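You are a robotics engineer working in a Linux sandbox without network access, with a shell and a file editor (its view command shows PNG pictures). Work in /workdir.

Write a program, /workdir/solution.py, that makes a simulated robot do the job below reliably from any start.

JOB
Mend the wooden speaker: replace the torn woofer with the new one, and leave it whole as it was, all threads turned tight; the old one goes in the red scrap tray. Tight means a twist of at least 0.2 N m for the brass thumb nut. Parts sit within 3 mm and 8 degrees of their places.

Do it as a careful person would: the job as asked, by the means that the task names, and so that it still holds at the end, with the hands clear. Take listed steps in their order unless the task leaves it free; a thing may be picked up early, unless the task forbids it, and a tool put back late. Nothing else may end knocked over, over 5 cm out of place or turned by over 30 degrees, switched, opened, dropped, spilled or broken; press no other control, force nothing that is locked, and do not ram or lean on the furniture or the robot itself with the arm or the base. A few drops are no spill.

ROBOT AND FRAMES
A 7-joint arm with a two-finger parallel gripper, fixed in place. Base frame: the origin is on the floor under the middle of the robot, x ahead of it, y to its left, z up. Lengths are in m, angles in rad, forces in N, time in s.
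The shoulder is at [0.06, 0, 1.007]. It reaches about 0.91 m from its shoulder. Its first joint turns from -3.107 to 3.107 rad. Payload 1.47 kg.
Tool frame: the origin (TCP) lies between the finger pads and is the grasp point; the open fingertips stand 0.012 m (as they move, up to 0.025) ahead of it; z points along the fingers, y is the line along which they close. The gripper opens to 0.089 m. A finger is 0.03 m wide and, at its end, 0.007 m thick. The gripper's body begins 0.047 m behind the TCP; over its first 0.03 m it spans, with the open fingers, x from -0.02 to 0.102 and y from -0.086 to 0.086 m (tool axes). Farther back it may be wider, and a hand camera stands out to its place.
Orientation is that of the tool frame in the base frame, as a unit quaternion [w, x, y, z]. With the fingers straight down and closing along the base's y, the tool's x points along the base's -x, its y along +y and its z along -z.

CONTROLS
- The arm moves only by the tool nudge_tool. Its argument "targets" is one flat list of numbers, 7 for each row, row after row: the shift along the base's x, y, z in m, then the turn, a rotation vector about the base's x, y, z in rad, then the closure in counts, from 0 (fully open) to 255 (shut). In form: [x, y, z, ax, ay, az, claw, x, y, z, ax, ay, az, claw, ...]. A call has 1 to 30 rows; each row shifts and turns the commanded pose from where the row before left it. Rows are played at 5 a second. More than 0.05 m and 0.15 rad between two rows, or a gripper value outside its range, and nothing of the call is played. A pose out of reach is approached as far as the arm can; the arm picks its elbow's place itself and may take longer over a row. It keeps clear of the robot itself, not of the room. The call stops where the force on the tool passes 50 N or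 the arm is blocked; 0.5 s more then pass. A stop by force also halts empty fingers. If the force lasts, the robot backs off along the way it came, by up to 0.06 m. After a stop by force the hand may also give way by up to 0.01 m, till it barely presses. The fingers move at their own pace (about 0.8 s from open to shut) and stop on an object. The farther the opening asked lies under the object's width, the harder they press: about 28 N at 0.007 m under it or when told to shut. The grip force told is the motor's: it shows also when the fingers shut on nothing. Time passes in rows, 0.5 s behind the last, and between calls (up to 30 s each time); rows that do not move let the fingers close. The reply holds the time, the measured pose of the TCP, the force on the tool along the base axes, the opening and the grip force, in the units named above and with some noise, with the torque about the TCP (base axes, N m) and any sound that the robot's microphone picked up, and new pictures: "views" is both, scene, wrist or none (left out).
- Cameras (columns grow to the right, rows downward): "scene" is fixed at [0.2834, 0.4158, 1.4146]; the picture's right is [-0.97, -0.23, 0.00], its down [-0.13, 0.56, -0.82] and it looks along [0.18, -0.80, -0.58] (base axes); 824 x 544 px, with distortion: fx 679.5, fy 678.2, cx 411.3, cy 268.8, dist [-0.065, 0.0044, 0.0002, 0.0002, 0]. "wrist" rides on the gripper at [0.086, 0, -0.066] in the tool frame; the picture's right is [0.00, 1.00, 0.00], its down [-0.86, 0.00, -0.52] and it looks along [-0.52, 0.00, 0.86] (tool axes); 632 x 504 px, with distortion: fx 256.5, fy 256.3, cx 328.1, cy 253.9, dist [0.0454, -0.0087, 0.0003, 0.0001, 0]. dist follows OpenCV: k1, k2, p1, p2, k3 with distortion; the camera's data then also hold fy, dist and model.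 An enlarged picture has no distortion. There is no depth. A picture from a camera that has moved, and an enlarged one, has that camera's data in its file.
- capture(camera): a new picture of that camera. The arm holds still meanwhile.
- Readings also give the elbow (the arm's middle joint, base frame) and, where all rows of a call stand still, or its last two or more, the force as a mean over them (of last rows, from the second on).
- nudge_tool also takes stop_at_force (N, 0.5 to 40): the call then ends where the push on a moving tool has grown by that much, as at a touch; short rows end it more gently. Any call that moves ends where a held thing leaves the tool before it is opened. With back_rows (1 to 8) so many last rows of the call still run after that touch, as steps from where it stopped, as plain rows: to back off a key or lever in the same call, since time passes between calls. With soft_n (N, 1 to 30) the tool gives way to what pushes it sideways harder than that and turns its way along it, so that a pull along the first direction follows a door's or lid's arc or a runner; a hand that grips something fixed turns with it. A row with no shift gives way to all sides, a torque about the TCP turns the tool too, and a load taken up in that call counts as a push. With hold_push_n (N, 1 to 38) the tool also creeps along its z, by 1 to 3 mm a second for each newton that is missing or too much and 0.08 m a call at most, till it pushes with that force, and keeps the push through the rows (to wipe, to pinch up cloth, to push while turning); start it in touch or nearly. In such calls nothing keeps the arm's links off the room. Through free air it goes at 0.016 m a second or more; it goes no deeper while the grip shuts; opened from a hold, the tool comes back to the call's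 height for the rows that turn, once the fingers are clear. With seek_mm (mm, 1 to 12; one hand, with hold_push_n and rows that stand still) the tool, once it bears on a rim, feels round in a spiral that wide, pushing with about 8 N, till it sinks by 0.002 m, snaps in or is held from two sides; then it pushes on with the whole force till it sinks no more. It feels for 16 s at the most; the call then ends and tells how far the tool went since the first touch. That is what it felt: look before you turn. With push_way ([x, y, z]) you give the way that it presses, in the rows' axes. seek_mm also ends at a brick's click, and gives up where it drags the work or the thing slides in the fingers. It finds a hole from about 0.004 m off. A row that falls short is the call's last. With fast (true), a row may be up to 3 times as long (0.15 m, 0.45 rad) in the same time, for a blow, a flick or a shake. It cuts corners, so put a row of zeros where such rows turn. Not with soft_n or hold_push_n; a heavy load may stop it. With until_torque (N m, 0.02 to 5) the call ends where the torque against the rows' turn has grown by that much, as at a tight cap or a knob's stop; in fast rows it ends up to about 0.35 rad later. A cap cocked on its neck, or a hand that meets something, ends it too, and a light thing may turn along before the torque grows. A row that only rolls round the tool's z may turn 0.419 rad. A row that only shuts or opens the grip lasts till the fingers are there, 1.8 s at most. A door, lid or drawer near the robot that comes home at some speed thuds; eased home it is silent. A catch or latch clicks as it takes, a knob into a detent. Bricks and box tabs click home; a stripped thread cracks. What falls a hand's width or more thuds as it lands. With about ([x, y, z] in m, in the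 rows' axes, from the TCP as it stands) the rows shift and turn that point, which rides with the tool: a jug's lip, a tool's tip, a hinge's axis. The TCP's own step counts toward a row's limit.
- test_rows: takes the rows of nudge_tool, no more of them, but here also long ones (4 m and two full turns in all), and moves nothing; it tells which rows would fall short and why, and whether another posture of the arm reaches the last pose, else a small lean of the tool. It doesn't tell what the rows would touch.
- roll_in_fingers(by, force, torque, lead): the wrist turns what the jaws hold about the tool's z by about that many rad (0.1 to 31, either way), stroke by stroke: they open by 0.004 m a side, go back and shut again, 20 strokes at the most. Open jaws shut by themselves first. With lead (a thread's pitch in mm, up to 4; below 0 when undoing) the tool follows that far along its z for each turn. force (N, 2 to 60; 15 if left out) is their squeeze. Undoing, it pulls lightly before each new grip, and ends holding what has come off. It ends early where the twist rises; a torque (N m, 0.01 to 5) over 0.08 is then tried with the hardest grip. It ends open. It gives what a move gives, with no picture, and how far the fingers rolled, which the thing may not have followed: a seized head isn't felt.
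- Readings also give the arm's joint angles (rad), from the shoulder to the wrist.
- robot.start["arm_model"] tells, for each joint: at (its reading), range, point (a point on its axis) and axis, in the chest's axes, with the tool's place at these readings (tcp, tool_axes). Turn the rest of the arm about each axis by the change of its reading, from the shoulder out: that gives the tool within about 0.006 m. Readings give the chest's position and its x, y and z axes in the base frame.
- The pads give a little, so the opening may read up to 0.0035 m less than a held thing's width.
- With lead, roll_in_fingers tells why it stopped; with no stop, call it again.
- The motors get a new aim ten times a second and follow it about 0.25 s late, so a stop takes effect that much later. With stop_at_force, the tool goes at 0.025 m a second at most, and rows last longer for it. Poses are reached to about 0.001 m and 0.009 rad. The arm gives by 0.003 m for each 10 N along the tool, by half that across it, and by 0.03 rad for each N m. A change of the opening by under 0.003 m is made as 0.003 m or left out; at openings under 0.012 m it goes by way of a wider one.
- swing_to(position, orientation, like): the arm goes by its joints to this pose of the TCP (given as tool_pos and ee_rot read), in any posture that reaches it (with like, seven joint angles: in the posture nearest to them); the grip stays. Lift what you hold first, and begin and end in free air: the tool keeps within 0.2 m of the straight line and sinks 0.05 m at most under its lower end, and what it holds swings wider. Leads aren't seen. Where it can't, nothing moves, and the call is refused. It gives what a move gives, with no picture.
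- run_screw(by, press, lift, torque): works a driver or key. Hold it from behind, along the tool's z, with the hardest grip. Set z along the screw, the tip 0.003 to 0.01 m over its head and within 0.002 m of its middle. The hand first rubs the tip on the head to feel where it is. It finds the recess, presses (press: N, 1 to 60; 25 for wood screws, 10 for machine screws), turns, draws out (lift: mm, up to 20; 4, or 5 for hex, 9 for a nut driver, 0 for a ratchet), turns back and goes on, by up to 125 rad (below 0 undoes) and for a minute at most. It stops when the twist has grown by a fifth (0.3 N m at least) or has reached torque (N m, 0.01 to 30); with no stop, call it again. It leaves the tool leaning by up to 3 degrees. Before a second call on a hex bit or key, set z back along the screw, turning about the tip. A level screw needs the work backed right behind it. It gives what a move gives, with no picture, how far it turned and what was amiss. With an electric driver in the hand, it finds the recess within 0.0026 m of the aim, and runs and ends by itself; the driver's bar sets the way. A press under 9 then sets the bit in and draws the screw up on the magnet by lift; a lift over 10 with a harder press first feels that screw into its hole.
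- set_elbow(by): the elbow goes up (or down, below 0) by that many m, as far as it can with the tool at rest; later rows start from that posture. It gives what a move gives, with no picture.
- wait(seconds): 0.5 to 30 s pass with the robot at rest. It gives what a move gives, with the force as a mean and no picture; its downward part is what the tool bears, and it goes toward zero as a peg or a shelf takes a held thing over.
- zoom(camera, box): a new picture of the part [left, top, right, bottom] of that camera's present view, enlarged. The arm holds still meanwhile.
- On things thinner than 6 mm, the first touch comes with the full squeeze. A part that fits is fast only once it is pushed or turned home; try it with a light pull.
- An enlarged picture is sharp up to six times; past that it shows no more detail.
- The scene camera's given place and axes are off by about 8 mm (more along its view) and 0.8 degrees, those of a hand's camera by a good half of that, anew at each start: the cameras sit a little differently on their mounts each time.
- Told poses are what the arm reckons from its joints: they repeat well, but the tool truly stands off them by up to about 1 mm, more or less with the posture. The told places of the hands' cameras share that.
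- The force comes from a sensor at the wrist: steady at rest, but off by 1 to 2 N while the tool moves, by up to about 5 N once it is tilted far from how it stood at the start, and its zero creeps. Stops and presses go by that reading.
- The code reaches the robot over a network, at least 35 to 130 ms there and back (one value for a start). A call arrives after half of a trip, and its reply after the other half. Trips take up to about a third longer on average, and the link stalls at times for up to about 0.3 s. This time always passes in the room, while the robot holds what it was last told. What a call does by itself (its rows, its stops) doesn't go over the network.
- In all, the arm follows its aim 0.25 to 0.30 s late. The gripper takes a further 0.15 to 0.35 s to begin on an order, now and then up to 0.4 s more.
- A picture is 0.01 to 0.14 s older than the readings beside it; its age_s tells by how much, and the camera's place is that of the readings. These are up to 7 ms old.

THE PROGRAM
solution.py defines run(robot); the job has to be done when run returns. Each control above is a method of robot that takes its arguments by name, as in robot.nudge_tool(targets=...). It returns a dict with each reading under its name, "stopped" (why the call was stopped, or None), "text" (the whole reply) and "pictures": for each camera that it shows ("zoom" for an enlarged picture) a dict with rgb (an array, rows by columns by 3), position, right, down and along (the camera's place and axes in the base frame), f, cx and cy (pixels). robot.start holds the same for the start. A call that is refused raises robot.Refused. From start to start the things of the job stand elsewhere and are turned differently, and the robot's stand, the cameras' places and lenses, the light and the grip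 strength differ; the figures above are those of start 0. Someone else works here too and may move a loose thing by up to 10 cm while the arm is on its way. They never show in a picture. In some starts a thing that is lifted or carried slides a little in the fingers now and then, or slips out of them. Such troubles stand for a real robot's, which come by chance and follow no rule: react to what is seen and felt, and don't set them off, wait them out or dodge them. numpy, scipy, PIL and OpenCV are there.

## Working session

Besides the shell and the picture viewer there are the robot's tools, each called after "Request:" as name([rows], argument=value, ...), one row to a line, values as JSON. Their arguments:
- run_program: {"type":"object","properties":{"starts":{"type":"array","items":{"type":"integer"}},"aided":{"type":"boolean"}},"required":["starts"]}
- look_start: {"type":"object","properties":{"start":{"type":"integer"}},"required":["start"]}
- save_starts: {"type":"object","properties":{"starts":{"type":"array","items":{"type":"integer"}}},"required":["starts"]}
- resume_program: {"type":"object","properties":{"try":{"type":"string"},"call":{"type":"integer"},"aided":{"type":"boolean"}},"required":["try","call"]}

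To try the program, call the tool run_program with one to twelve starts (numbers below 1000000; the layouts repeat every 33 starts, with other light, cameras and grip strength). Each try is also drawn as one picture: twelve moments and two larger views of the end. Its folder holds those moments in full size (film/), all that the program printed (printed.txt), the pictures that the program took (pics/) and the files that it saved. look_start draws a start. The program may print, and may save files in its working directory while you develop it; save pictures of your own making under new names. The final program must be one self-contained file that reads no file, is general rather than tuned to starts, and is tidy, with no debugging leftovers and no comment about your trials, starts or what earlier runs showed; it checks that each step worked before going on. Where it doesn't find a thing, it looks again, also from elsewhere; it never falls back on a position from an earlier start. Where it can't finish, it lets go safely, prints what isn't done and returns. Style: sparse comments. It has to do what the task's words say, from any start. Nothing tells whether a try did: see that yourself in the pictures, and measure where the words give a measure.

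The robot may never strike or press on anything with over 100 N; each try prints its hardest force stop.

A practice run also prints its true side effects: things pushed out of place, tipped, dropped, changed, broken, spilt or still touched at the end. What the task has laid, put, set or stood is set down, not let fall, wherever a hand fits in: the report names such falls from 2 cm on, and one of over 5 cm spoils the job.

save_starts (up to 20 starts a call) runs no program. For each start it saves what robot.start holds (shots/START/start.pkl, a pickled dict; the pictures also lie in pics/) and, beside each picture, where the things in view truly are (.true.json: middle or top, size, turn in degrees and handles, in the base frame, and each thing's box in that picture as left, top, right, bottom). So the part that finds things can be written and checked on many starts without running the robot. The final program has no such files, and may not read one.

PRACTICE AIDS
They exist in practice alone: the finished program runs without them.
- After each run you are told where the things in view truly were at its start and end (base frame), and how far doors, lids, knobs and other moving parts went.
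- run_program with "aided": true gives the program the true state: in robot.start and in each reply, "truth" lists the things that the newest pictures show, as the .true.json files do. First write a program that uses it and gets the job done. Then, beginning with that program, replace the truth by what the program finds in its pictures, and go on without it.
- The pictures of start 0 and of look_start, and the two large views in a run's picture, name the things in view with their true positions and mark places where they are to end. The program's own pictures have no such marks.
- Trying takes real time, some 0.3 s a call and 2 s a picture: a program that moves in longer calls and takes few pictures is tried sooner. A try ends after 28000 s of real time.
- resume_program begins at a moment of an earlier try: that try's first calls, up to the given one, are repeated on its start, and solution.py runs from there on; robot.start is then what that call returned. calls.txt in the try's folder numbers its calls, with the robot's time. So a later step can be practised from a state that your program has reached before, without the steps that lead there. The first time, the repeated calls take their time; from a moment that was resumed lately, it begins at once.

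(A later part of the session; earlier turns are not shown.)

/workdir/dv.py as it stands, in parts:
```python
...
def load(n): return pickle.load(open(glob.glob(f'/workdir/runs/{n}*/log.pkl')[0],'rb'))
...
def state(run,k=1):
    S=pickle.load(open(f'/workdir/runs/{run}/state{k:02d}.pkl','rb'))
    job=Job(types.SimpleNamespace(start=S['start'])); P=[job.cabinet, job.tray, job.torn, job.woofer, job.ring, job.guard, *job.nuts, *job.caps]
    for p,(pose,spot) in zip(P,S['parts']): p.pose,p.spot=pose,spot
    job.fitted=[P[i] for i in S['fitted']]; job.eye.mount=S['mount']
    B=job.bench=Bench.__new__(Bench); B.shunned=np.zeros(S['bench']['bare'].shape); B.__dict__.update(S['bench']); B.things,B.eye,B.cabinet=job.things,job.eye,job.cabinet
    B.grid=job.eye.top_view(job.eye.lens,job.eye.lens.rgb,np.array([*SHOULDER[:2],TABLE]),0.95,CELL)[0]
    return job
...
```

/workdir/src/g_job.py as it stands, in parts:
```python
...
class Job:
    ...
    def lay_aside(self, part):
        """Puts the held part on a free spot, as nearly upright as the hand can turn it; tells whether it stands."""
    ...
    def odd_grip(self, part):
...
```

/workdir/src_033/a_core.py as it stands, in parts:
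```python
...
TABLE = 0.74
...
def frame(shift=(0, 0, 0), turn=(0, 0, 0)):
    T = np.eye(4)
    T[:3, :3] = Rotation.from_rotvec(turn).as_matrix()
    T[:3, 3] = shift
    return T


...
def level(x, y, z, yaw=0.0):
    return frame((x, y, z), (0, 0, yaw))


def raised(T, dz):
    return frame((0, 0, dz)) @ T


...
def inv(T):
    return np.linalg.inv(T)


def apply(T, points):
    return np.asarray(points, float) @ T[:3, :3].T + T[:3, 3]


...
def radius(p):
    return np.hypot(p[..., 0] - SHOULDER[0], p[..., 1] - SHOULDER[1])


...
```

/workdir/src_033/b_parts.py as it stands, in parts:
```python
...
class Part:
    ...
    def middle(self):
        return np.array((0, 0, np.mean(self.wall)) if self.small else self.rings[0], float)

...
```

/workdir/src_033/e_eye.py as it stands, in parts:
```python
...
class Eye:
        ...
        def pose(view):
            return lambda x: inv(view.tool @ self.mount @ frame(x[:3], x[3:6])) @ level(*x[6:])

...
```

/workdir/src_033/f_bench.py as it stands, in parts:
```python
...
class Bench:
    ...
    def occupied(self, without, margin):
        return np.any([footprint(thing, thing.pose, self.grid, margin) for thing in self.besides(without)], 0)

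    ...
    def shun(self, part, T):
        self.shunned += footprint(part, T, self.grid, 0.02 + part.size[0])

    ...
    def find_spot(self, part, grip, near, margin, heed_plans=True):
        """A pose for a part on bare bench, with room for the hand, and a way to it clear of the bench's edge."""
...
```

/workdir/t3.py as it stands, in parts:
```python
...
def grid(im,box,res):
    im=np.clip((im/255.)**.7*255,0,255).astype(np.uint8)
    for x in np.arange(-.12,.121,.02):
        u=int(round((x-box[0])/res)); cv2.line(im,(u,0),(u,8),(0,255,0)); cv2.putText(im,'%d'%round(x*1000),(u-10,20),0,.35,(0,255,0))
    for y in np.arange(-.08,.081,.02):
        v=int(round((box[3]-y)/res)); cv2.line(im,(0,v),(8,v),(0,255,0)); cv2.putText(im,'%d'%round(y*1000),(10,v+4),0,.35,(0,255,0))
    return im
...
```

Request:
resume_program(try="033_start136", call=417, aided=true)

```text
start 136: the program ran to its end; ended at 822 s after 11 calls; force stops 0; side effects: none; picture: runs/035_start136/film.png
truly, at the start (base frame, m): speaker cabinet middle [0.442, 0.134, 0.796], turned -45.0 degrees; woofer middle [0.696, 0.072, 0.774], turned 120.0 degrees; clamp ring middle [0.417, 0.16, 0.832], turned -45.0 degrees; brass thumb nut middle [0.368, 0.111, 0.845], turned -45.0 degrees; brass thumb nut middle [0.466, 0.208, 0.845], turned -45.0 degrees; red terminal cap middle [0.459, 0.091, 0.836], turned -45.0 degrees; black terminal cap middle [0.485, 0.117, 0.836], turned -45.0 degrees; wire guard middle [0.442, 0.134, 0.852], turned -45.0 degrees; torn woofer middle [0.429, 0.148, 0.806], turned -45.0 degrees; scrap tray top [0.498, 0.364, 0.744], turned -45.0 degrees; red scrap tray middle [0.498, 0.364, 0.755], turned -45.0 degrees
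truly, at the end (base frame, m): speaker cabinet middle [0.442, 0.134, 0.796], turned -45.0 degrees; woofer middle [0.428, 0.149, 0.806], turned -45.0 degrees; clamp ring middle [0.417, 0.16, 0.832], turned -46.0 degrees; brass thumb nut middle [0.368, 0.111, 0.85], turned 177.0 degrees; brass thumb nut middle [0.466, 0.208, 0.846], turned 153.0 degrees; black terminal cap middle [0.655, 0.255, 0.749], turned -130.0 degrees; wire guard middle [0.245, 0.445, 0.768], turned 40.0 degrees; torn woofer middle [0.497, 0.362, 0.778], turned -44.0 degrees; scrap tray top [0.498, 0.364, 0.744], turned -45.0 degrees; red scrap tray middle [0.498, 0.364, 0.755], turned -45.0 degrees
start p [367.5 112.6 889.3] w 0.0 J [ 1.719 -1.166 -1.169  2.559 -1.026  1.442  0.426] T [-0.01 -0.02  0.  ] | 
roll p [367.4 112.6 889.2] w 0.0 J [ 1.719 -1.166 -1.169  2.559 -1.026  1.442  0.426] T [ 0.01 -0.04  0.  ] | fingers rolled: 0.0 | strokes: 0 | stopped: the jaws are shut, and hold nothing
back p [367.6 112.5 889.1] w 0.0 J [ 1.815 -1.368 -1.171  2.541 -1.133  1.625 -0.742] T [ 0.02 -0.01  0.  ] | 
roll p [367.6 112.5 889.1] w 0.0 J [ 1.815 -1.368 -1.171  2.541 -1.133  1.625 -0.742] T [ 0.02 -0.01  0.  ] | fingers rolled: 0.0 | strokes: 0 | stopped: the jaws are shut, and hold nothing
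back p [367.6 112.5 889.1] w 0.0 J [ 1.815 -1.368 -1.171  2.541 -1.133  1.625 -0.742] T [ 0.   -0.01  0.01] | 
roll p [367.6 112.5 889.1] w 0.0 J [ 1.815 -1.368 -1.171  2.541 -1.133  1.625 -0.742] T [0.04 0.   0.  ] | fingers rolled: 0.0 | strokes: 0 | stopped: the jaws are shut, and hold nothing
back p [367.6 112.5 889.1] w 0.0 J [ 1.815 -1.368 -1.171  2.541 -1.133  1.625 -0.742] T [ 0.   -0.01  0.  ] | 
t: 822.0
tool_pos: [0.3676, 0.1125, 0.8891]
ee_rot: [0.003, 0.536, 0.844, -0.001]
ft_force: [0.0, 0.0, -0.2]
mean force: [-0.03, -0.06, -0.26]
torque: [0.0, -0.01, 0.0]
gripper_width: 0.0
finger_force: 22.7
joint angles: [1.815, -1.368, -1.171, 2.541, -1.133, 1.625, -0.742]
elbow: [0.1759, -0.2629, 1.0859]
joints allow a turn about the tool's z of: [4.538, -2.443]
chest position: [-0.0001, -0.0001, 1.0071]
chest axes: [[1.0, 0.0, 0.0], [0.0, 1.0, 0.0], [0.0, 0.0, 1.0]]
```

Request:
resume_program(try="033_start136", call=417, aided=false)

```text
start 136: the program ran to its end; ended at 822 s after 11 calls; force stops 0; side effects: none; picture: runs/036_start136/film.png
truly, at the start (base frame, m): speaker cabinet middle [0.442, 0.134, 0.796], turned -45.0 degrees; woofer middle [0.696, 0.072, 0.774], turned 120.0 degrees; clamp ring middle [0.417, 0.16, 0.832], turned -45.0 degrees; brass thumb nut middle [0.368, 0.111, 0.845], turned -45.0 degrees; brass thumb nut middle [0.466, 0.208, 0.845], turned -45.0 degrees; red terminal cap middle [0.459, 0.091, 0.836], turned -45.0 degrees; black terminal cap middle [0.485, 0.117, 0.836], turned -45.0 degrees; wire guard middle [0.442, 0.134, 0.852], turned -45.0 degrees; torn woofer middle [0.429, 0.148, 0.806], turned -45.0 degrees; scrap tray top [0.498, 0.364, 0.744], turned -45.0 degrees; red scrap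 tray middle [0.498, 0.364, 0.755], turned -45.0 degrees
truly, at the end (base frame, m): speaker cabinet middle [0.442, 0.134, 0.796], turned -45.0 degrees; woofer middle [0.428, 0.149, 0.806], turned -45.0 degrees; clamp ring middle [0.417, 0.16, 0.832], turned -46.0 degrees; brass thumb nut middle [0.368, 0.111, 0.85], turned 177.0 degrees; brass thumb nut middle [0.466, 0.208, 0.846], turned 153.0 degrees; black terminal cap middle [0.655, 0.255, 0.749], turned -130.0 degrees; wire guard middle [0.245, 0.445, 0.768], turned 40.0 degrees; torn woofer middle [0.497, 0.362, 0.778], turned -44.0 degrees; scrap tray top [0.498, 0.364, 0.744], turned -45.0 degrees; red scrap tray middle [0.498, 0.364, 0.755], turned -45.0 degrees
start p [367.5 112.6 889.3] w 0.0 J [ 1.719 -1.166 -1.169  2.559 -1.026  1.442  0.426] T [-0.01 -0.02  0.  ] | 
roll p [367.4 112.6 889.2] w 0.0 J [ 1.719 -1.166 -1.169  2.559 -1.026  1.442  0.426] T [ 0.01 -0.04  0.  ] | fingers rolled: 0.0 | strokes: 0 | stopped: the jaws are shut, and hold nothing
back p [367.6 112.5 889.1] w 0.0 J [ 1.815 -1.368 -1.171  2.541 -1.133  1.625 -0.742] T [0.01 0.   0.  ] | 
roll p [367.6 112.5 889.1] w 0.0 J [ 1.815 -1.368 -1.171  2.541 -1.133  1.625 -0.742] T [ 0.03 -0.01  0.01] | fingers rolled: 0.0 | strokes: 0 | stopped: the jaws are shut, and hold nothing
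back p [367.6 112.5 889.1] w 0.0 J [ 1.815 -1.368 -1.171  2.541 -1.133  1.625 -0.742] T [0.02 0.01 0.  ] | 
roll p [367.6 112.5 889.1] w 0.0 J [ 1.815 -1.368 -1.171  2.541 -1.133  1.625 -0.742] T [ 0.03 -0.01  0.  ] | fingers rolled: 0.0 | strokes: 0 | stopped: the jaws are shut, and hold nothing
back p [367.6 112.5 889.1] w 0.0 J [ 1.815 -1.368 -1.171  2.541 -1.133  1.625 -0.742] T [ 0.   -0.01  0.  ] | 
t: 822.0
tool_pos: [0.3676, 0.1125, 0.8891]
ee_rot: [0.003, 0.536, 0.844, -0.001]
ft_force: [0.0, 0.0, -0.2]
mean force: [-0.03, -0.06, -0.26]
torque: [0.0, -0.01, 0.0]
gripper_width: 0.0
finger_force: 22.7
joint angles: [1.815, -1.368, -1.171, 2.541, -1.133, 1.625, -0.742]
elbow: [0.1759, -0.2629, 1.0859]
joints allow a turn about the tool's z of: [4.538, -2.443]
chest position: [-0.0001, -0.0001, 1.0071]
chest axes: [[1.0, 0.0, 0.0], [0.0, 1.0, 0.0], [0.0, 0.0, 1.0]]
```

```bash
cd /workdir && sed -n 375,420p runs/033_start136/calls.txt | cut -c1-200 | paste - - - ; ls runs/033_start136/pics | tail -60 | paste - - - - - -
```

```text
375 709.8 s nudge_tool	376 710.8 s nudge_tool	377 715.1 s nudge_tool
378 715.9 s nudge_tool	379 716.8 s nudge_tool	380 716.9 s zoom
381 717.9 s nudge_tool	382 719.1 s nudge_tool	383 720.9 s nudge_tool
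384 724.5 s nudge_tool	385 725.7 s nudge_tool	386 728.8 s nudge_tool
387 732.8 s nudge_tool	388 734.0 s nudge_tool	389 737.6 s nudge_tool
390 741.6 s nudge_tool	391 743.1 s nudge_tool	392 746.5 s nudge_tool
393 750.5 s nudge_tool	394 751.8 s nudge_tool	395 754.8 s nudge_tool
396 758.9 s nudge_tool	397 760.1 s nudge_tool	398 763.6 s nudge_tool
399 767.9 s nudge_tool	400 769.1 s nudge_tool	401 772.2 s nudge_tool
402 776.2 s nudge_tool	403 777.7 s nudge_tool	404 780.7 s nudge_tool
405 784.7 s nudge_tool	406 786.2 s nudge_tool	407 787.0 s nudge_tool
408 788.5 s nudge_tool	409 789.3 s nudge_tool	410 790.6 s nudge_tool
411 792.0 s nudge_tool	412 792.1 s zoom	413 799.0 s nudge_tool
414 799.8 s nudge_tool	415 799.9 s zoom	416 802.3 s nudge_tool
417 803.6 s nudge_tool	418 832.9 s roll_in_fingers	419 833.8 s nudge_tool
420 834.6 s nudge_tool		
593_zoom.json	593_zoom.png	601_zoom.json	601_zoom.png	605_zoom.json	605_zoom.png
612_zoom.json	612_zoom.png	616_zoom.json	616_zoom.png	623_zoom.json	623_zoom.png
626_wrist.json	626_wrist.png	627_wrist.json	627_wrist.png	630_zoom.json	630_zoom.png
631_wrist.json	631_wrist.png	634_zoom.json	634_zoom.png	642_zoom.json	642_zoom.png
644_zoom.json	644_zoom.png	652_zoom.json	652_zoom.png	655_wrist.json	655_wrist.png
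656_wrist.json	656_wrist.png	659_zoom.json	659_zoom.png	660_wrist.json	660_wrist.png
663_zoom.json	663_zoom.png	675_zoom.json	675_zoom.png	678_zoom.json	678_zoom.png
684_zoom.json	684_zoom.png	694_zoom.json	694_zoom.png	697_wrist.json	697_wrist.png
698_wrist.json	698_wrist.png	701_zoom.json	701_zoom.png	702_wrist.json	702_wrist.png
705_wrist.json	705_wrist.png	717_wrist.json	717_wrist.png	725_wrist.json	725_wrist.png
```

```bash
cd /workdir && ls runs/033_start136/pics | grep json | awk -F_ '$1>340 && $1<520' | while read f; do python - <<EOF
import json
d=json.load(open('runs/033_start136/pics/$f')); print('$f', d.get('position'), d.get('along'))
EOF
done; ls runs/036_start136 runs/036_start136/pics; cat runs/036_start136/calls.txt | sed -n '370,430p' | paste - - -
```

```text
344_zoom.json [0.4402, 0.2587, 0.9555] [-0.3718, -0.364, -0.854]
353_zoom.json [0.4398, 0.2585, 0.9504] [-0.3688, -0.3636, -0.8555]
356_wrist.json [0.5232, 0.1612, 0.9663] [-0.4896, -0.1745, -0.8543]
357_wrist.json [0.5232, 0.1612, 0.9663] [-0.4897, -0.1745, -0.8543]
360_zoom.json [0.32, 0.3154, 0.9671] [0.4201, -0.2976, -0.8573]
361_wrist.json [0.32, 0.3154, 0.9671] [0.42, -0.2976, -0.8573]
364_zoom.json [0.2893, 0.3563, 0.8651] [0.366, -0.366, -0.8556]
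377_zoom.json [0.4058, 0.2685, 0.9562] [0.3627, -0.3687, -0.8559]
406_zoom.json [0.4718, 0.2932, 0.9649] [-0.0334, -0.5177, -0.8549]
409_wrist.json [0.523, 0.1615, 0.9668] [-0.4856, -0.1683, -0.8578]
410_wrist.json [0.523, 0.1615, 0.9668] [-0.4856, -0.1683, -0.8578]
413_zoom.json [0.6385, 0.1742, 0.9665] [-0.3988, 0.3337, -0.8542]
414_wrist.json [0.6385, 0.1742, 0.9665] [-0.3988, 0.3337, -0.8542]
419_zoom.json [0.6705, 0.1381, 0.8654] [-0.3634, 0.3639, -0.8576]
428_zoom.json [0.4279, 0.0476, 0.9558] [-0.3633, 0.375, -0.8529]
461_zoom.json [0.298, 0.1612, 0.9636] [0.4263, -0.3062, -0.8512]
465_zoom.json [0.4279, 0.0478, 0.9633] [-0.3599, 0.3694, -0.8567]
503_wrist.json [0.5226, 0.1613, 0.9828] [-0.4873, -0.1758, -0.8554]
506_zoom.json [0.3277, 0.1, 0.9824] [0.4164, -0.3071, -0.8558]
509_zoom.json [0.4703, 0.1742, 0.9818] [-0.4883, -0.176, -0.8548]
512_zoom.json [0.4127, 0.0422, 0.9826] [0.0451, 0.5111, -0.8584]
515_zoom.json [0.427, 0.2046, 0.9831] [-0.483, -0.1739, -0.8582]
518_zoom.json [0.4238, 0.045, 0.982] [-0.192, 0.4875, -0.8518]
runs/036_start136:
calls.txt
film
film.png
printed.txt
solution.py
370 702.9 s nudge_tool	371 703.8 s nudge_tool	372 703.9 s zoom
373 706.3 s nudge_tool	374 707.8 s nudge_tool	375 709.8 s nudge_tool
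376 710.8 s nudge_tool	377 715.1 s nudge_tool	378 715.9 s nudge_tool
379 716.8 s nudge_tool	380 716.9 s zoom	381 717.9 s nudge_tool
382 719.1 s nudge_tool	383 720.9 s nudge_tool	384 724.5 s nudge_tool
385 725.7 s nudge_tool	386 728.8 s nudge_tool	387 732.8 s nudge_tool
388 734.0 s nudge_tool	389 737.6 s nudge_tool	390 741.6 s nudge_tool
391 743.1 s nudge_tool	392 746.5 s nudge_tool	393 750.5 s nudge_tool
394 751.8 s nudge_tool	395 754.8 s nudge_tool	396 758.9 s nudge_tool
397 760.1 s nudge_tool	398 763.6 s nudge_tool	399 767.9 s nudge_tool
400 769.1 s nudge_tool	401 772.2 s nudge_tool	402 776.2 s nudge_tool
403 777.7 s nudge_tool	404 780.7 s nudge_tool	405 784.7 s nudge_tool
406 786.2 s nudge_tool	407 787.0 s nudge_tool	408 788.5 s nudge_tool
409 789.3 s nudge_tool	410 790.6 s nudge_tool	411 792.0 s nudge_tool
412 792.1 s zoom	413 799.0 s nudge_tool	414 799.8 s nudge_tool
415 799.9 s zoom	416 802.3 s nudge_tool	417 804.8 s nudge_tool
418 807.0 s roll_in_fingers	419 808.4 s nudge_tool	420 809.6 s nudge_tool
421 810.5 s nudge_tool	422 811.9 s nudge_tool	423 814.1 s roll_in_fingers
424 815.5 s nudge_tool	425 816.9 s nudge_tool	426 819.1 s roll_in_fingers
427 820.5 s nudge_tool	428 822.0 s nudge_tool	ls: cannot access 'runs/036_start136/pics': No such file or directory
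```

View /workdir/runs/036_start136/film.png

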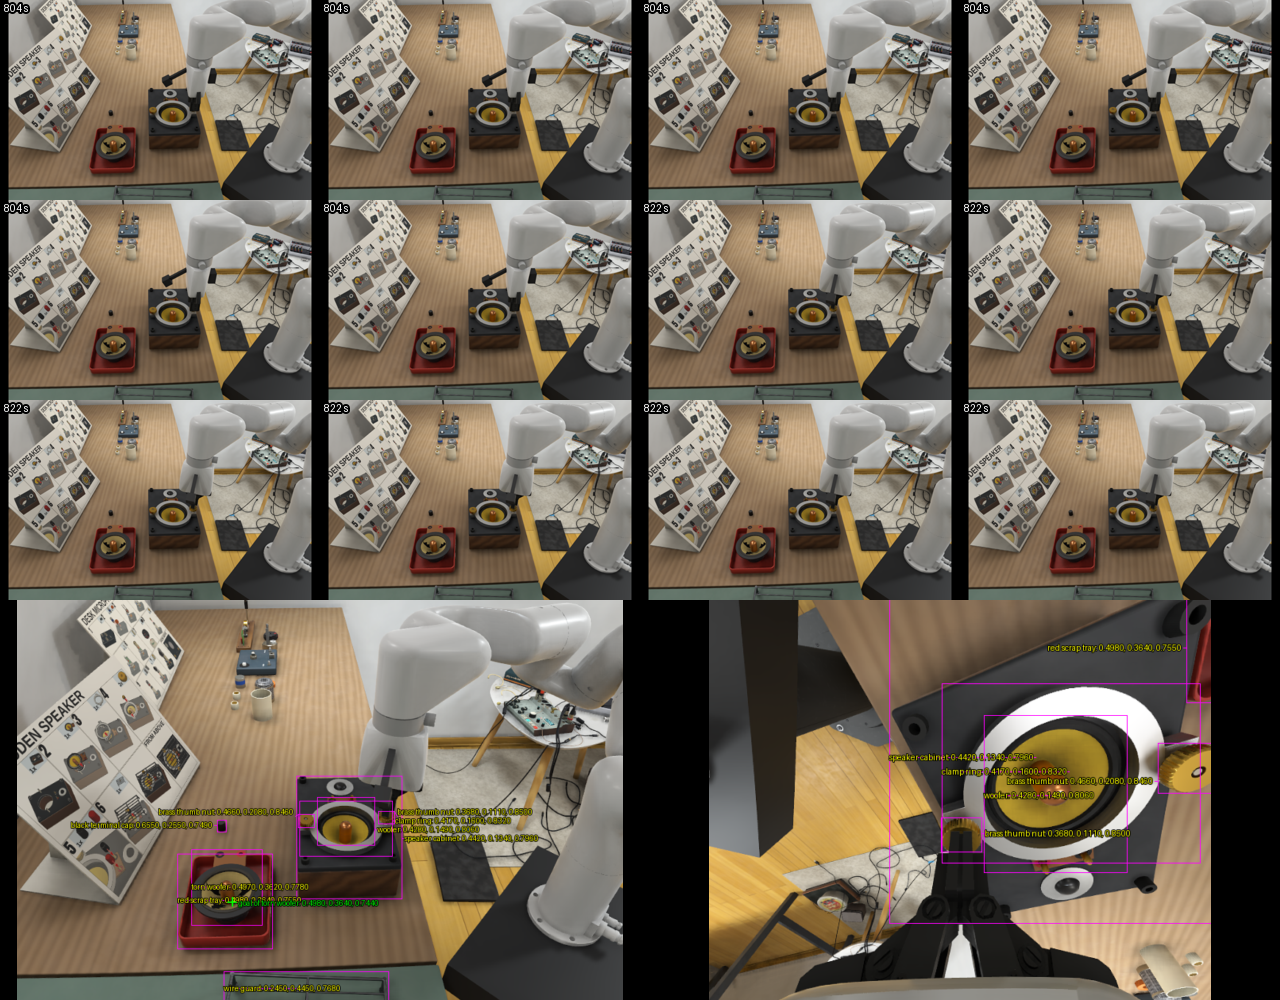

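```bash
cd /workdir && sed -n '680,700p' runs/032_start70/calls.txt | paste - - - ; grep -c set_elbow runs/033_start136/calls.txt; grep -nE "set_elbow|swing" runs/033_start136/calls.txt | paste - - - -; awk '$1>=680 && $1<=752' runs/032_start70/log.txt | cut -c1-250
```

```text
680 1573.2 s nudge_tool	681 1574.7 s nudge_tool	682 1574.8 s zoom
683 1579.3 s nudge_tool	684 1580.1 s nudge_tool	685 1580.2 s zoom
686 1582.9 s nudge_tool	687 1583.7 s nudge_tool	688 1584.6 s nudge_tool
689 1586.0 s nudge_tool	690 1633.6 s roll_in_fingers	691 1634.5 s nudge_tool
692 1635.3 s nudge_tool	693 1636.2 s nudge_tool	694 1637.0 s nudge_tool
695 1637.9 s nudge_tool	696 1640.1 s nudge_tool	697 1641.0 s nudge_tool
698 1663.5 s roll_in_fingers	699 1664.3 s nudge_tool	700 1665.2 s nudge_tool
5
3:3 8.0 s set_elbow	12:12 19.4 s set_elbow	139:139 282.3 s set_elbow	446:446 907.0 s set_elbow
448:448 912.4 s swing_to	508:508 1097.0 s set_elbow	510:510 1102.5 s swing_to	
 682  1575 inspect thumb nut [-0.04 -0.12 -0.19 mm | 0.0 -0.0 0.0 deg] 0.92 0.2 true-est [1.46 0.49 0.19] yaw -116.8 tilt 0
 682  1575 == step 14 tighten thumb nut
 684  1580    settled 1.0 [-0.13 -0.32 -0.60 mm | -0.0 -0.1 -0.1 deg]
 685  1580 last look thumb nut [-0.82 -0.38 -0.41 mm | 0.0 -0.0 0.0 deg] 0.62 true-est [1.08 0.4  0.41] yaw 72.2 tilt 0
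 685  1580    settled 1.0 [-0.13 -0.32 -0.60 mm | -0.0 -0.1 -0.1 deg]
 688  1585    settled 0.6 [-0.27 -0.03 0.10 mm | 0.3 -0.2 -0.1 deg]
 689  1586 grasp thumb nut [-0.27 0.11 0.20 mm | 0.0 0.0 -0.0 deg] 0.0 w0.0252 F[-2.3 -2.1  0.8] T[ 0.07  0.01 -0.05] j7 0.97 
 690  1634    ! roll_in_fingers the arm has no room for the strokes
 690  1634 tighten [366.5 110.1 865.3] w0.0252 F[-0.4 -0.4  0.4] T[ 0.05 -0.09 -0.08] j7 3.06 fingers rolled: 1.658 | strokes: 9 | stopped: the arm has no room for the strokes
 694  1637    settled 0.5 [0.21 -0.25 1.20 mm | -0.1 -0.1 0.0 deg]
 696  1640 pull True [-0.00 0.00 0.00 mm | -0.0 0.0 0.0 deg] w0.0252 F[-0.2  0.  -3. ] T[ 0.03 -0.1  -0.05] j7 3.06 
 698  1664    ! roll_in_fingers the arm has no room for the strokes
 698  1664 tighten [366.4 110.1 865.4] w0.0252 F[-0.4 -0.4  0.4] T[ 0.16  0.01 -0.05] j7 3.06 fingers rolled: 0.0 | strokes: 3 | stopped: the arm has no room for the strokes
 702  1667    settled 0.5 [0.30 -0.28 1.10 mm | -0.2 -0.1 0.0 deg]
 704  1670 pull True [-0.03 -0.10 -0.00 mm | -0.0 0.0 -0.0 deg] w0.0252 F[-0.8 -0.4  0.1] T[-0.01 -0.11  0.02] j7 3.06 
 706  1694    ! roll_in_fingers the arm has no room for the strokes
 706  1694 tighten [366.4 110.  865.4] w0.0252 F[-0.8 -0.4  0.2] T[ 0.03 -0.14 -0.01] j7 3.07 fingers rolled: 0.0 | strokes: 3 | stopped: the arm has no room for the strokes
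 710  1697    settled 0.5 [0.27 -0.38 1.10 mm | -0.2 0.0 0.1 deg]
 712  1700 pull True [-0.00 0.00 0.00 mm | 0.0 -0.0 -0.0 deg] w0.0252 F[ 0.  -0.1  0.4] T[ 0.16 -0.01 -0.08] j7 3.07 
 713  1701 RETRY a thumb nut does not come tight w0.0252 F[-0.9 -0.4  0.4] T[ 0.04 -0.02  0.  ] j7 3.07 
 718  1707    off course [-67.14 -2.03 50.30 mm | -0.2 0.3 -172.4 deg] [-0.27 -0.36  0.62  2.66  0.29  0.8   3.05]
 720  1713    swung [-0.03 -0.05 -50.00 mm | 0.1 0.0 0.1 deg] [ 0.32 -0.22  0.02  2.28  0.01  1.08 -0.  ]
 723  1715 locate cabinet (0.4403 0.1333 0.7402 y-45.1 t0.0) 0.78 [-0.51 -0.63 0.17 mm | -0.0 -0.0 0.1 deg] true-est [ 1.72  0.69 -0.67] yaw 0.1 tilt 0
 723  1715    cabinet [-0.31 -0.46 0.03 mm | -0.0 -0.0 -0.1 deg]
 733  1736 examine thumb nut [36.68 11.03 86.48] (0.3662 0.1099 0.8381 y-43.1 t1.4) 1.0 0.41 true-est [ 0.91  0.94 -0.13] yaw 70.1 tilt 0
 743  1770 examine thumb nut [36.61 11.01 84.79] (0.3661 0.1099 0.8381 y-43.1 t1.2) 1.0 0.44 true-est [ 0.89  0.99 -0.1 ] yaw 70.1 tilt 0
 743  1770 sought 0.51
 745  1794    settled 1.0 [-0.27 -0.32 0.40 mm | 0.2 -0.2 -0.1 deg]
 746  1794 last look thumb nut [-0.47 -0.64 -0.34 mm | 0.0 -0.0 0.0 deg] 0.58 true-est [1.02 0.84 0.24] yaw 72.2 tilt 0
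 746  1794    settled 1.0 [-0.27 -0.32 0.40 mm | 0.2 -0.2 -0.1 deg]
 748  1798    settled 0.7 [-0.27 -0.46 -0.30 mm | 0.2 0.3 -0.1 deg]
 749  1799 grasp thumb nut [-0.41 0.39 -0.20 mm | 0.2 0.3 -0.1 deg] 0.0 w0.0252 F[-2.1 -2.   0.5] T[ 0.06 -0.03  0.  ] j7 1.01 
 750  1811    ! roll_in_fingers the twist at the wrist rose to the torque asked for
 750  1811 tighten [366.2 110.3 866.7] w0.0384 F[-0.7 -0.3  0.3] T[ 0.06 -0.06  0.  ] j7 1.13 fingers rolled: 0.017 | strokes: 2 | stopped: the twist at the wrist rose to the torque asked for
```

Request:
resume_program(try="032_start70", call=689, aided=true)

```text
start 70: the program ran to its end; ended at 1652 s after 6 calls; force stops 0; side effects: none; picture: runs/037_start70/film.png
truly, at the start (base frame, m): speaker cabinet middle [0.442, 0.134, 0.796], turned -45.0 degrees; woofer middle [0.696, 0.072, 0.774], turned 120.0 degrees; clamp ring middle [0.417, 0.16, 0.832], turned -45.0 degrees; brass thumb nut middle [0.368, 0.111, 0.845], turned -45.0 degrees; brass thumb nut middle [0.466, 0.208, 0.845], turned -45.0 degrees; red terminal cap middle [0.459, 0.091, 0.836], turned -45.0 degrees; black terminal cap middle [0.485, 0.117, 0.836], turned -45.0 degrees; wire guard middle [0.442, 0.134, 0.852], turned -45.0 degrees; torn woofer middle [0.429, 0.148, 0.806], turned -45.0 degrees; scrap tray top [0.498, 0.364, 0.744], turned -45.0 degrees; red scrap tray middle [0.498, 0.364, 0.755], turned -45.0 degrees
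truly, at the end (base frame, m): speaker cabinet middle [0.442, 0.134, 0.796], turned -45.0 degrees; woofer middle [0.429, 0.147, 0.806], turned -45.0 degrees; clamp ring middle [0.416, 0.159, 0.832], turned -45.0 degrees; brass thumb nut middle [0.367, 0.111, 0.845], turned 26.0 degrees; brass thumb nut middle [0.465, 0.208, 0.845], turned -162.0 degrees; wire guard middle [0.251, 0.45, 0.768], turned 40.0 degrees; torn woofer middle [0.499, 0.364, 0.778], turned -45.0 degrees; scrap tray top [0.498, 0.364, 0.744], turned -45.0 degrees; red scrap tray middle [0.498, 0.364, 0.755], turned -45.0 degrees
start p [366.5 110.3 866.4] w 0.0252 J [-0.075 -0.365  0.431  2.688  0.209  0.799  0.97 ] T [ 0.07  0.01 -0.05] | 
roll p [366.6 110.1 865.4] w 0.0252 J [-0.883 -0.876  1.185  2.625  0.899  1.143  3.063] T [ 0.05 -0.09 -0.08] | fingers rolled: 1.658 | strokes: 9 | stopped: the arm has no room for the strokes
back p [366.4 110.4 866.5] w 0.0256 J [-0.253 -0.403  0.613  2.683  0.312  0.822 -0.215] T [ 0.15  0.04 -0.08] | 
roll p [366.6 110.3 866.4] w 0.0384 J [-0.271 -0.408  0.627  2.683  0.332  0.824 -0.049] T [ 0.07 -0.04  0.01] | fingers rolled: 0.017 | strokes: 2 | stopped: the twist at the wrist rose to the torque asked for
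t: 1651.7
tool_pos: [0.3666, 0.1103, 0.8664]
ee_rot: [-0.002, 0.998, 0.067, -0.001]
ft_force: [-0.5, -0.3, 0.1]
mean force: [-0.5, -0.45, 0.13]
torque: [0.07, -0.04, 0.01]
gripper_width: 0.0384
finger_force: 0.0
joint angles: [-0.271, -0.408, 0.627, 2.683, 0.332, 0.824, -0.049]
elbow: [-0.0058, 0.0501, 1.2929]
chest position: [0.0, -0.0001, 1.0071]
chest axes: [[1.0, 0.0, 0.0], [0.0, 1.0, 0.0], [0.0, 0.0, 1.0]]
fingers rolled: 0.017
strokes: 2
stopped: the twist at the wrist rose to the torque asked for
```

```bash
cd /workdir && cat t42.py; echo ------; cat t43.py; echo ------; cat dv.py; echo -----; cat ed.py; echo ----; cat t30.py
```

```text
from t37 import *
import json
def rec(run,n,job):
    P=json.load(open(glob.glob(f'/workdir/runs/{run}/pics/{n:03d}_*.json')[0])); P['rgb']=cv2.imread(glob.glob(f'/workdir/runs/{run}/pics/{n:03d}_*.png')[0])[...,::-1]
    C=frame(P['position']); C[:3,:3]=Rotation.from_matrix(np.stack([P['right'],P['down'],P['along']],1)).as_matrix()
    return View(P,C@inv(raw),.03,job.eye.mount)
def sim(job,part,T,tag=''):
    part.pose=T; tool,w,o=job.odd_grip(part)
    job.arm.tool=raised(tool,.03); job.held=part; job.hold=inv(tool)@T; job.width=w
    got=[]; job.set_down=lambda spot,grip: got.append((spot,grip))
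    stands=job.lay_aside(part)
    spot,grip=got[0]; grip=inv(job.hold) if grip is None else grip; P=spot@grip@job.hold
    print(tag,'pick tilt %.2f w %.3f roll %.2f'%(tilt_of(tool),w,roll_of(tool)),np.round(apply(job.hold,part.middle())*1000,1),'land %.1f'%part.landings(inv(job.hold)[None])[1].min(),'| put lean %.2f roll %.2f askew %.2f fall %.1f'%(tilt_of(grip),roll_of(spot@grip),np.arccos(min(P[2,2],1)),(apply(P,part.sides[:,:3])[:,2].min()-TABLE)*1000),stands,spot[:2,3],flush=True)
    job.held=None
    return P
if __name__=='__main__':
    job=state('034_start140',15); part=job.caps[0]
    raw=Eye(job.arm).mount
    for calls in ((680,683,686,690),(715,718,721),(750,753,757),(782,785,789)):
        V=[job.bench.shade(rec('033_start140',n,job),part) for n in calls]
        C=V[0].tool@job.eye.mount; r=C[:3,:3]@V[0].rays(4)[63,79]; place=C[:3,3]+r*(TABLE+.008-C[2,3])/r[2]
        mid=job.bench.resting_places(part,place,.03,job.random)
        T,s=job.eye.confirm(V,part.from_any_side(),job.eye.scan(V,part.from_any_side(),mid,job.bench.besides(part),job.random))
        print(calls,T[:3,3],T[:3,2],round(s,2))
        a=T[:3,2]; sim(job,part,level(*T[:3,3],np.arctan2(a[1],a[0]))@frame(turn=(0,np.arccos(a[2]),0)))
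------
from t42 import *
import t42
job=state('034_start140',15); part=job.caps[0]; t42.raw=Eye(job.arm).mount
job.eye.mount=t42.raw
def ground(n,u,z):
    v=rec('033_start140',n,job); C=v.tool@job.eye.mount; r=C[:3,:3]@np.array([*(np.array(u)*3.16-v.centre)/v.focal,1]); return C[:3,3]+r*(z-C[2,3])/r[2]
print(ground(674,(43,134),.755),ground(709,(36,133),.755),ground(782,(22,97),.755))
job.caps[1].pose=level(*ground(674,(43,134),.755)[:2],TABLE)
for n in (677,690,721,757,789): print(n,ground(n,(101,83),.748))
B=job.bench
for xy in ((.1079,.6724),(.12,.675)):
  part.pose=T=level(*xy,.748,np.arctan2(.6495,.7603))@frame(turn=(0,np.pi/2,0))
  ch=np.random.default_rng(0).uniform(-1,1,(60000,7)); ch[:,5]=0
  c,tools,w,o=job.rate_grips(part,ch); g,_,b=part.odd_grips(ch[:,:6]); land=part.landings(g)[1].min(0)
  for name,m in (('all',c<1e9),('land<3',land<3)):
    for k in np.flatnonzero(m)[np.argsort(c[m])[:2]]:
      print(name,'cost %.1f land %.1f tilt %.2f roll %.2f bite %.1f'%(c[k],land[k],tilt_of(tools[k]),roll_of(tools[k]),b[k]*1000),B.clash(tools[[k]],o[k],job.things),B.clash(tools[[k]],w[k],B.besides(part)))
  sim(job,part,T)
------
import glob,pickle,os
log=lambda *a: None
keep=keepmap=pp=diff=truth=brief=log
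exec(''.join(open(f).read() for f in sorted(glob.glob('/workdir/src/[a-y]_*.py'))))
np.set_printoptions(precision=4,suppress=True,linewidth=170)
def load(n): return pickle.load(open(glob.glob(f'/workdir/runs/{n}*/log.pkl')[0],'rb'))
def oldview(P,w=.089,m=None):
    T=np.eye(4); T[:3,:3]=P['tR']; T[:3,3]=P['tp']; return View(P,T,w,M1 if m is None else m)
def draw(v,shape,T,col=(0,255,0),im=None,g=1):
    im=((v.rgb/255.)**g*255).astype(np.uint8) if im is None else im
    for u in v.outline(shape,T)[0]:
        if abs(u).max()<3000: cv2.circle(im,tuple(int(k) for k in np.round(u*16)),12,col,-1,cv2.LINE_AA,4)
    return im
def sheet(ims,cols,name='m.png',sc=1):
    ims=[cv2.resize(i,None,fx=sc,fy=sc,interpolation=cv2.INTER_AREA) for i in ims] if sc!=1 else ims
    h=max(i.shape[0] for i in ims); w=max(i.shape[1] for i in ims); rows=(len(ims)+cols-1)//cols
    W=np.zeros((rows*h,cols*w,3),np.uint8)
    for k,i in enumerate(ims): W[k//cols*h:k//cols*h+i.shape[0],k%cols*w:k%cols*w+i.shape[1]]=i
    cv2.imwrite('/workdir/'+name,W[...,::-1])
M0=np.eye(4); c_,s_=np.cos(np.radians(31.1)),np.sin(np.radians(31.1)); M0[:3,:3]=np.array([[0,1,0],[-c_,0,-s_],[-s_,0,c_]]).T; M0[:3,3]=[.0864,0,-.067]

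M1,CAB1=pickle.load(open('/workdir/cal1.pkl','rb'))
import json,types,time
def truth0(s):
    T={}
    for f in glob.glob(f'/workdir/shots/{s}/pics/*.true.json'):
        for x in json.load(open(f))['things']: T[x['name']]=x
    return T
def survey(s):
    D=pickle.load(open(glob.glob(f'/workdir/runs/01[234]_start{s}/survey.pkl')[0],'rb'))
    arm=Arm(types.SimpleNamespace(start=D['start'])); eye=Eye(arm)
    return eye,[View(P,P['tool'],.089,eye.mount) for P in D['views']]
def views(run):
    out=[]
    with open(glob.glob(f'/workdir/runs/{run}/views.pkl')[0],'rb') as f:
        while True:
            try: P=pickle.load(f)
            except EOFError: return out
            P['rgb']=cv2.imdecode(P['rgb'],1); v=View(P,P['tool'],P['opening'],P['mount']); v.P=P; out.append(v)
def mkeye(mount,lens=None):
    e=Eye.__new__(Eye); e.mount=mount.copy(); e.lens=lens; return e
def raw(run):
    out=[]
    with open(glob.glob(f'/workdir/runs/{run}/views.pkl')[0],'rb') as f:
        while True:
            try: out.append(pickle.load(f))
            except EOFError: return out
def mkview(P):
    P=dict(P,rgb=cv2.imdecode(P['rgb'],1)); v=View(P,P['tool'],P['opening'],P['mount']); v.P=P; return v
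def state(run,k=1):
    S=pickle.load(open(f'/workdir/runs/{run}/state{k:02d}.pkl','rb'))
    job=Job(types.SimpleNamespace(start=S['start'])); P=[job.cabinet, job.tray, job.torn, job.woofer, job.ring, job.guard, *job.nuts, *job.caps]
    for p,(pose,spot) in zip(P,S['parts']): p.pose,p.spot=pose,spot
    job.fitted=[P[i] for i in S['fitted']]; job.eye.mount=S['mount']
    B=job.bench=Bench.__new__(Bench); B.shunned=np.zeros(S['bench']['bare'].shape); B.__dict__.update(S['bench']); B.things,B.eye,B.cabinet=job.things,job.eye,job.cabinet
    B.grid=job.eye.top_view(job.eye.lens,job.eye.lens.rgb,np.array([*SHOULDER[:2],TABLE]),0.95,CELL)[0]
    return job
def benchmap(job):
    B=job.bench
    im=np.zeros(B.bare.shape+(3,),np.uint8); im[B.top]=60; im[B.bare]=200; im[B.heights>0]=(120,60,60)
    for t in job.things[:3]: im[footprint(t,t.pose,B.grid,0)]=(0,160,0)
    for p in job.things:
        if p.spot is not None: im[footprint(p,p.spot,B.grid,0)]=(0,0,255) if p is not job.woofer else (255,0,255)
    r=radius(B.grid); im[(abs(r-.69)<.003)|(abs(r-.3)<.003)|(abs(abs(bearing(B.grid))-1.93)*r<.003)]=(255,255,0)
    return im[::-1].copy()
-----
def sub(path, *pairs):
    s=open(path).read()
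    for a,b in pairs:
        assert s.count(a)==1,(path,a,s.count(a))
        s=s.replace(a,b)
    open(path,'w').write(s)
----
from t35 import *
for l,r in sorted(last.items()):
    job,V=rebuilt(r); B=job.bench
    for m in MARGINS:
        ok=job.plan_spots(m)
        if ok: break
    g=job.choose_grip(job.woofer)[0]
    print(l,r,m,ok,'woofer r %.2f lean %.2f'%(radius(job.woofer.pose[:3,3]),tilt_of(g)),'bearings',np.round([bearing(p.spot[:3,3]) for p in job.things if p.spot is not None],2),flush=True)
```

```bash
cd /workdir && cat t37.py | head -30; cat t35.py | head -20; cat > t44.py <<'EOF'
import sys
from dv import *
def latest(k):
    out={}
    for f in sorted(glob.glob(f'/workdir/runs/0[23]*/state{k:02d}.pkl')):
        r=f.split('/')[3]
        if int(r[:3])>=27: out[int(r.split('start')[1])%33]=r
    return out
def cycle(job,part,T,limit=6,variant=''):
    notes=[]
    for n in range(limit):
        part.pose=T
        try:
            tool,w,o=job.odd_grip(part)
            job.arm.tool=raised(tool,.03); job.held=part; job.hold=inv(tool)@T; job.width=w
            if 'shun' in variant: job.bench.shun(part,T)
            got=[]; job.set_down=lambda spot,grip: got.append((spot,grip))
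            stands=job.lay_aside(part)
        except Unfinished as e:
            return 9,notes+[str(e)]
        job.held=None
        spot,grip=got[0]; grip=inv(job.hold) if grip is None else grip; P=spot@grip@job.hold
        askew=np.arccos(min(P[2,2],1)); notes.append('(%.2f %.2f y%.0f a%.2f)'%(*spot[:2,3],np.degrees(np.arctan2(P[1,2],P[0,2])),askew))
        if stands or askew<.45: return n+1,notes
        tip=np.pi if askew>np.pi-.45 else np.pi/2
        T=level(0,0,0,np.arctan2(P[1,2],P[0,2]))@frame(turn=(0,tip,0))
        mid=apply(T,part.middle()); low=apply(T,part.sides[:,:3])[:,2].min()
        T=frame((spot[0,3]-mid[0],spot[1,3]-mid[1],TABLE-low))@T
    return limit+1,notes
def lying(part,xy,yaw):
    T=level(0,0,0,yaw)@frame(turn=(0,np.pi/2,0)); mid=apply(T,part.middle())
    return frame((xy[0]-mid[0],xy[1]-mid[1],TABLE-apply(T,part.sides[:,:3])[:,2].min()))@T
if __name__=='__main__':
    for variant in sys.argv[1:]:
        job=state('034_start140',15); part=job.caps[0]; job.caps[1].pose=level(0.16,0.66,TABLE)
        t=time.time(); print(variant,cycle(job,part,level(.1079,.6724,.748,np.arctan2(.6495,.7603))@frame(turn=(0,np.pi/2,0)),8,variant),time.time()-t)
    print(len(latest(15)),len(latest(10)))
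EOF
python t43.py | head -12; python t44.py plain shun
```

```text
from t35 import *
import dv
L=[]
def att(xyz,tilt,az): return level(*xyz,az)@frame(turn=(0,tilt,0))
def case(run,k,name,call=None):
    job=state(run,k); job.bench.heights=rebuilt(run)[0].bench.heights
    part={'red':job.caps[0],'black':job.caps[1],'nut0':job.nuts[0],'nut1':job.nuts[1],'ring':job.ring,'torn':job.torn,'guard':job.guard}[name]
    if part in job.fitted: job.fitted.remove(part)
    return job,part
def report(tag,job,part):
    t0=time.time()
    try: tool,w,o=job.odd_grip(part)
    except Unfinished as e: print(tag,e); return
    B=job.bench; H=inv(tool)@part.pose
    under,price=part.landings(inv(H)[None])
    print(tag,'tilt %.2f roll %.2f w %.3f land %.1f'%(tilt_of(tool),roll_of(tool),w,price.min()),'slack %.1f'%((o-w)*1000),'mid',np.round(apply(H,part.middle())*1000,1),'clash %.1f %.1f'%(B.clash(tool[None],o,job.things)[0],B.clash(tool[None],w,B.besides(part))[0]),'%.1fs'%(time.time()-t0),flush=True)
def toward(job,part,foot,tilt,sign=1):
    d=apply(job.cabinet.pose,(BORE,0,0))-foot; part.pose=att(foot,tilt,np.arctan2(sign*d[1],sign*d[0]))
if __name__=='__main__':
    job,p=case('030_start55',2,'red'); toward(job,p,np.array((.3274,.3664,.8134)),.28,-1); report('55 cone up out',job,p)
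    toward(job,p,np.array((.3274,.3664,.8134)),.28,1); report('55 cone up in',job,p)
    job,p=case('030_start59',2,'red'); d=np.array((.643,.0665,.8217))-(.6484,.0705,.8278); p.pose=att((.6484,.0705,.8278),2.25,np.arctan2(d[1],d[0])); report('59 cone lying',job,p)
    job,p=case('030_start60',11,'nut1'); d=np.array((.6107,-.0232))-(.6147,-.0146); p.pose=att((.6147,-.0146,.8205),1.42,np.arctan2(d[1],d[0])); report('60 nut on edge',job,p)
    job,p=case('030_start48',4,'nut0'); p.pose=att((.6788,.0891,.7541),np.pi,0); report('48 nut by wall down',job,p)
    p.pose=att((.6788,.0891,.74),0,0); report('48 nut by wall up',job,p)
    job,p=case('030_start116',16,'black'); p.pose=att((.5798,.5745,.748),np.pi/2,np.arctan2(.5668-.5745,.5846-.5798)); report('116 far cap',job,p)
    job,p=case('030_start62',9,'ring'); p.pose=level(.6451,.1262,.8132,np.radians(-41.5))@frame(turn=(-np.radians(66.5),0,0)); report('62 ring',job,p)
    job,p=case('030_start62',7,'torn'); p.pose=att((.5726,.1898,.7549),.51,1.7)@level(0,0,0,-1.7-.78); report('62 woofer',job,p)
    job,p=case('030_start60',1,'guard'); p.pose=att((.6082,.0094,.8035),.38,1.9)@level(0,0,0,-1.9-.6); report('60 guard',job,p)
    job,p=case('028_start48',3,'black')
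from dv import *
import sys
last={}
for f in sorted(glob.glob('runs/*/state01.pkl')):
    r=f.split('/')[1]; last[int(r.split('start')[1])%33]=r
def first_views(run,n):
    out=[]
    with open(f'/workdir/runs/{run}/views.pkl','rb') as f:
        for k in range(n): out.append(mkview(pickle.load(f)))
    return out
def rebuilt(r):
    job=state(r); V=first_views(r,5)
    for v in V: v.mask(job.eye.mount)
    job.bench=Bench(job.eye,V,job.cabinet,job.tray,job.things); return job,V
if __name__=='__main__':
  ims=[]
  for l in map(int,sys.argv[1:]):
    job,V=rebuilt(last[l]); B=job.bench
    h=cv2.applyColorMap(np.uint8(B.heights/0.3*255),cv2.COLORMAP_JET)[...,::-1].copy(); h[B.heights==0]=0; h[B.bare]=200
    tv=[job.eye.top_view(v,v.rgb,np.array([*SHOULDER[:2],TABLE]),0.95,CELL) for v in V]
[0.098  0.6076 0.755 ] [0.0976 0.609  0.755 ] [0.0993 0.606  0.755 ]
677 [0.1077 0.6829 0.748 ]
690 [0.1092 0.6821 0.748 ]
721 [0.1125 0.6741 0.748 ]
757 [0.1296 0.6799 0.748 ]
789 [0.1249 0.6616 0.748 ]
all cost 9.5 land 6.1 tilt 0.09 roll -2.37 bite 5.2 [0.3287] [0.3197]
all cost 9.6 land 6.1 tilt 0.05 roll -2.35 bite 4.9 [0.2921] [0.2636]
land<3 cost 15.7 land 2.2 tilt 0.04 roll 0.77 bite 3.1 [2.3618] [2.2803]
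land<3 cost 15.7 land 2.0 tilt 0.07 roll 0.77 bite 2.9 [2.2878] [2.2858]
 pick tilt 0.00 w 0.020 roll -0.79 [ 3.7 -1.  20.4] land 6.7 | put lean 0.00 roll -0.78 askew 1.57 fall 0.0 False [0.115 0.685]
all cost 9.5 land 6.1 tilt 0.09 roll -2.38 bite 5.2 [0.3287] [0.3197]
plain (9, ['(0.08 0.69 y30 a1.57)', '(0.08 0.69 y30 a1.57)', '(0.08 0.69 y30 a1.57)', '(0.08 0.69 y30 a1.57)', '(0.08 0.69 y30 a1.57)', '(0.08 0.69 y30 a1.57)', '(0.08 0.69 y30 a1.57)', '(0.08 0.69 y30 a1.57)']) 11.859439611434937
shun (2, ['(0.07 0.69 y20 a1.57)', '(0.08 0.64 y20 a0.44)']) 2.9942405223846436
29 29
```

```bash
cd /workdir && cat > t45.py <<'EOF'
from t44 import *
import dv
which=sys.argv[1]; variants=sys.argv[2:]
k={'cap':15,'nut':10}[which]
tot={v:[] for v in variants}
for l,r in sorted(latest(k).items()):
    rng=np.random.default_rng(l)
    for n in range(3):
        res=[]
        for v in variants:
            job=state(r,k); B=job.bench; part=job.caps[0] if which=='cap' else job.nuts[0]
            if not res:
                ok=B.bare&~B.occupied(part,.014)&(radius(B.grid)<.72)&(np.linalg.norm((B.grid-part.pose[:3,3])[...,:2],axis=2)<.15)
                xy=B.grid[ok][rng.integers(ok.sum())]; yaw=rng.uniform(-np.pi,np.pi)
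            T=lying(part,xy,yaw) if which=='cap' else level(*xy[:2],TABLE+.014,yaw)@frame(turn=(0,np.pi,0))
            if 'wide' in v:
                plain=job.free_spot
                def fs(part,grip,near,job=job,plain=plain):
                    P=grip@job.hold
                    if np.arccos(min(P[2,2],1))>.45:
                        for m in (.06,.04):
                            s=job.bench.find_spot(part,grip,near,m,False)
                            if s is not None: return s
                    return plain(part,grip,near)
                job.free_spot=fs
            c,notes=cycle(job,part,T,6,v); tot[v].append(c); res.append(c)
            if c>(2 if which=='cap' else 3): print('   ',l,v,xy[:2],*notes)
        print(l,res,flush=True)
for v in variants: print(v,np.bincount(tot[v]))
EOF
export OMP_NUM_THREADS=1 OPENBLAS_NUM_THREADS=1
(timeout 1500 python t45.py cap plain shun shun+wide > o1.txt 2>&1 &) ; timeout 1500 python t45.py nut plain shun shun+wide > o2.txt 2>&1; tail -3 o1.txt o2.txt
```

```text
Still running in the background as job /tmp/bash_jobs.1000/8cece55a2c68 (pid 16196).
```

```bash
cd /workdir && grep -E "inspect (clamp ring|wire guard)" runs/0[23]*/log.txt | awk '{y=0; for(i=1;i<=NF;i++) if($i=="yaw") y=$(i+1); if (y>20||y<-20) print $0}' | cut -c1-200; grep -lE "inspect (clamp ring)" runs/0[23]*/log.txt | wc -l; cat runs/033_start135/printed.txt
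```

```text
runs/027_start88/log.txt: 314   589 inspect clamp ring [0.41 0.40 0.36 mm | 0.0 -0.2 -0.2 deg] 0.73 0.73 0.8 true-est [-0.83 -0.2  -0.36] yaw 180.0 tilt 0
runs/028_start116/log.txt: 395   739 inspect clamp ring [-0.13 0.01 -0.04 mm | -0.1 -0.1 0.2 deg] 0.79 0.4 true-est [-0.58 -0.7   0.04] yaw 179.7 tilt 0
runs/030_start53/log.txt: 639  1198 inspect clamp ring [-0.53 0.14 0.33 mm | -0.0 -0.1 0.2 deg] 0.75 0.9 true-est [-0.23 -0.27 -0.33] yaw 179.6 tilt 180
81
the new woofer is not where it was; trying again
the hand was stopped on its way; trying again
```

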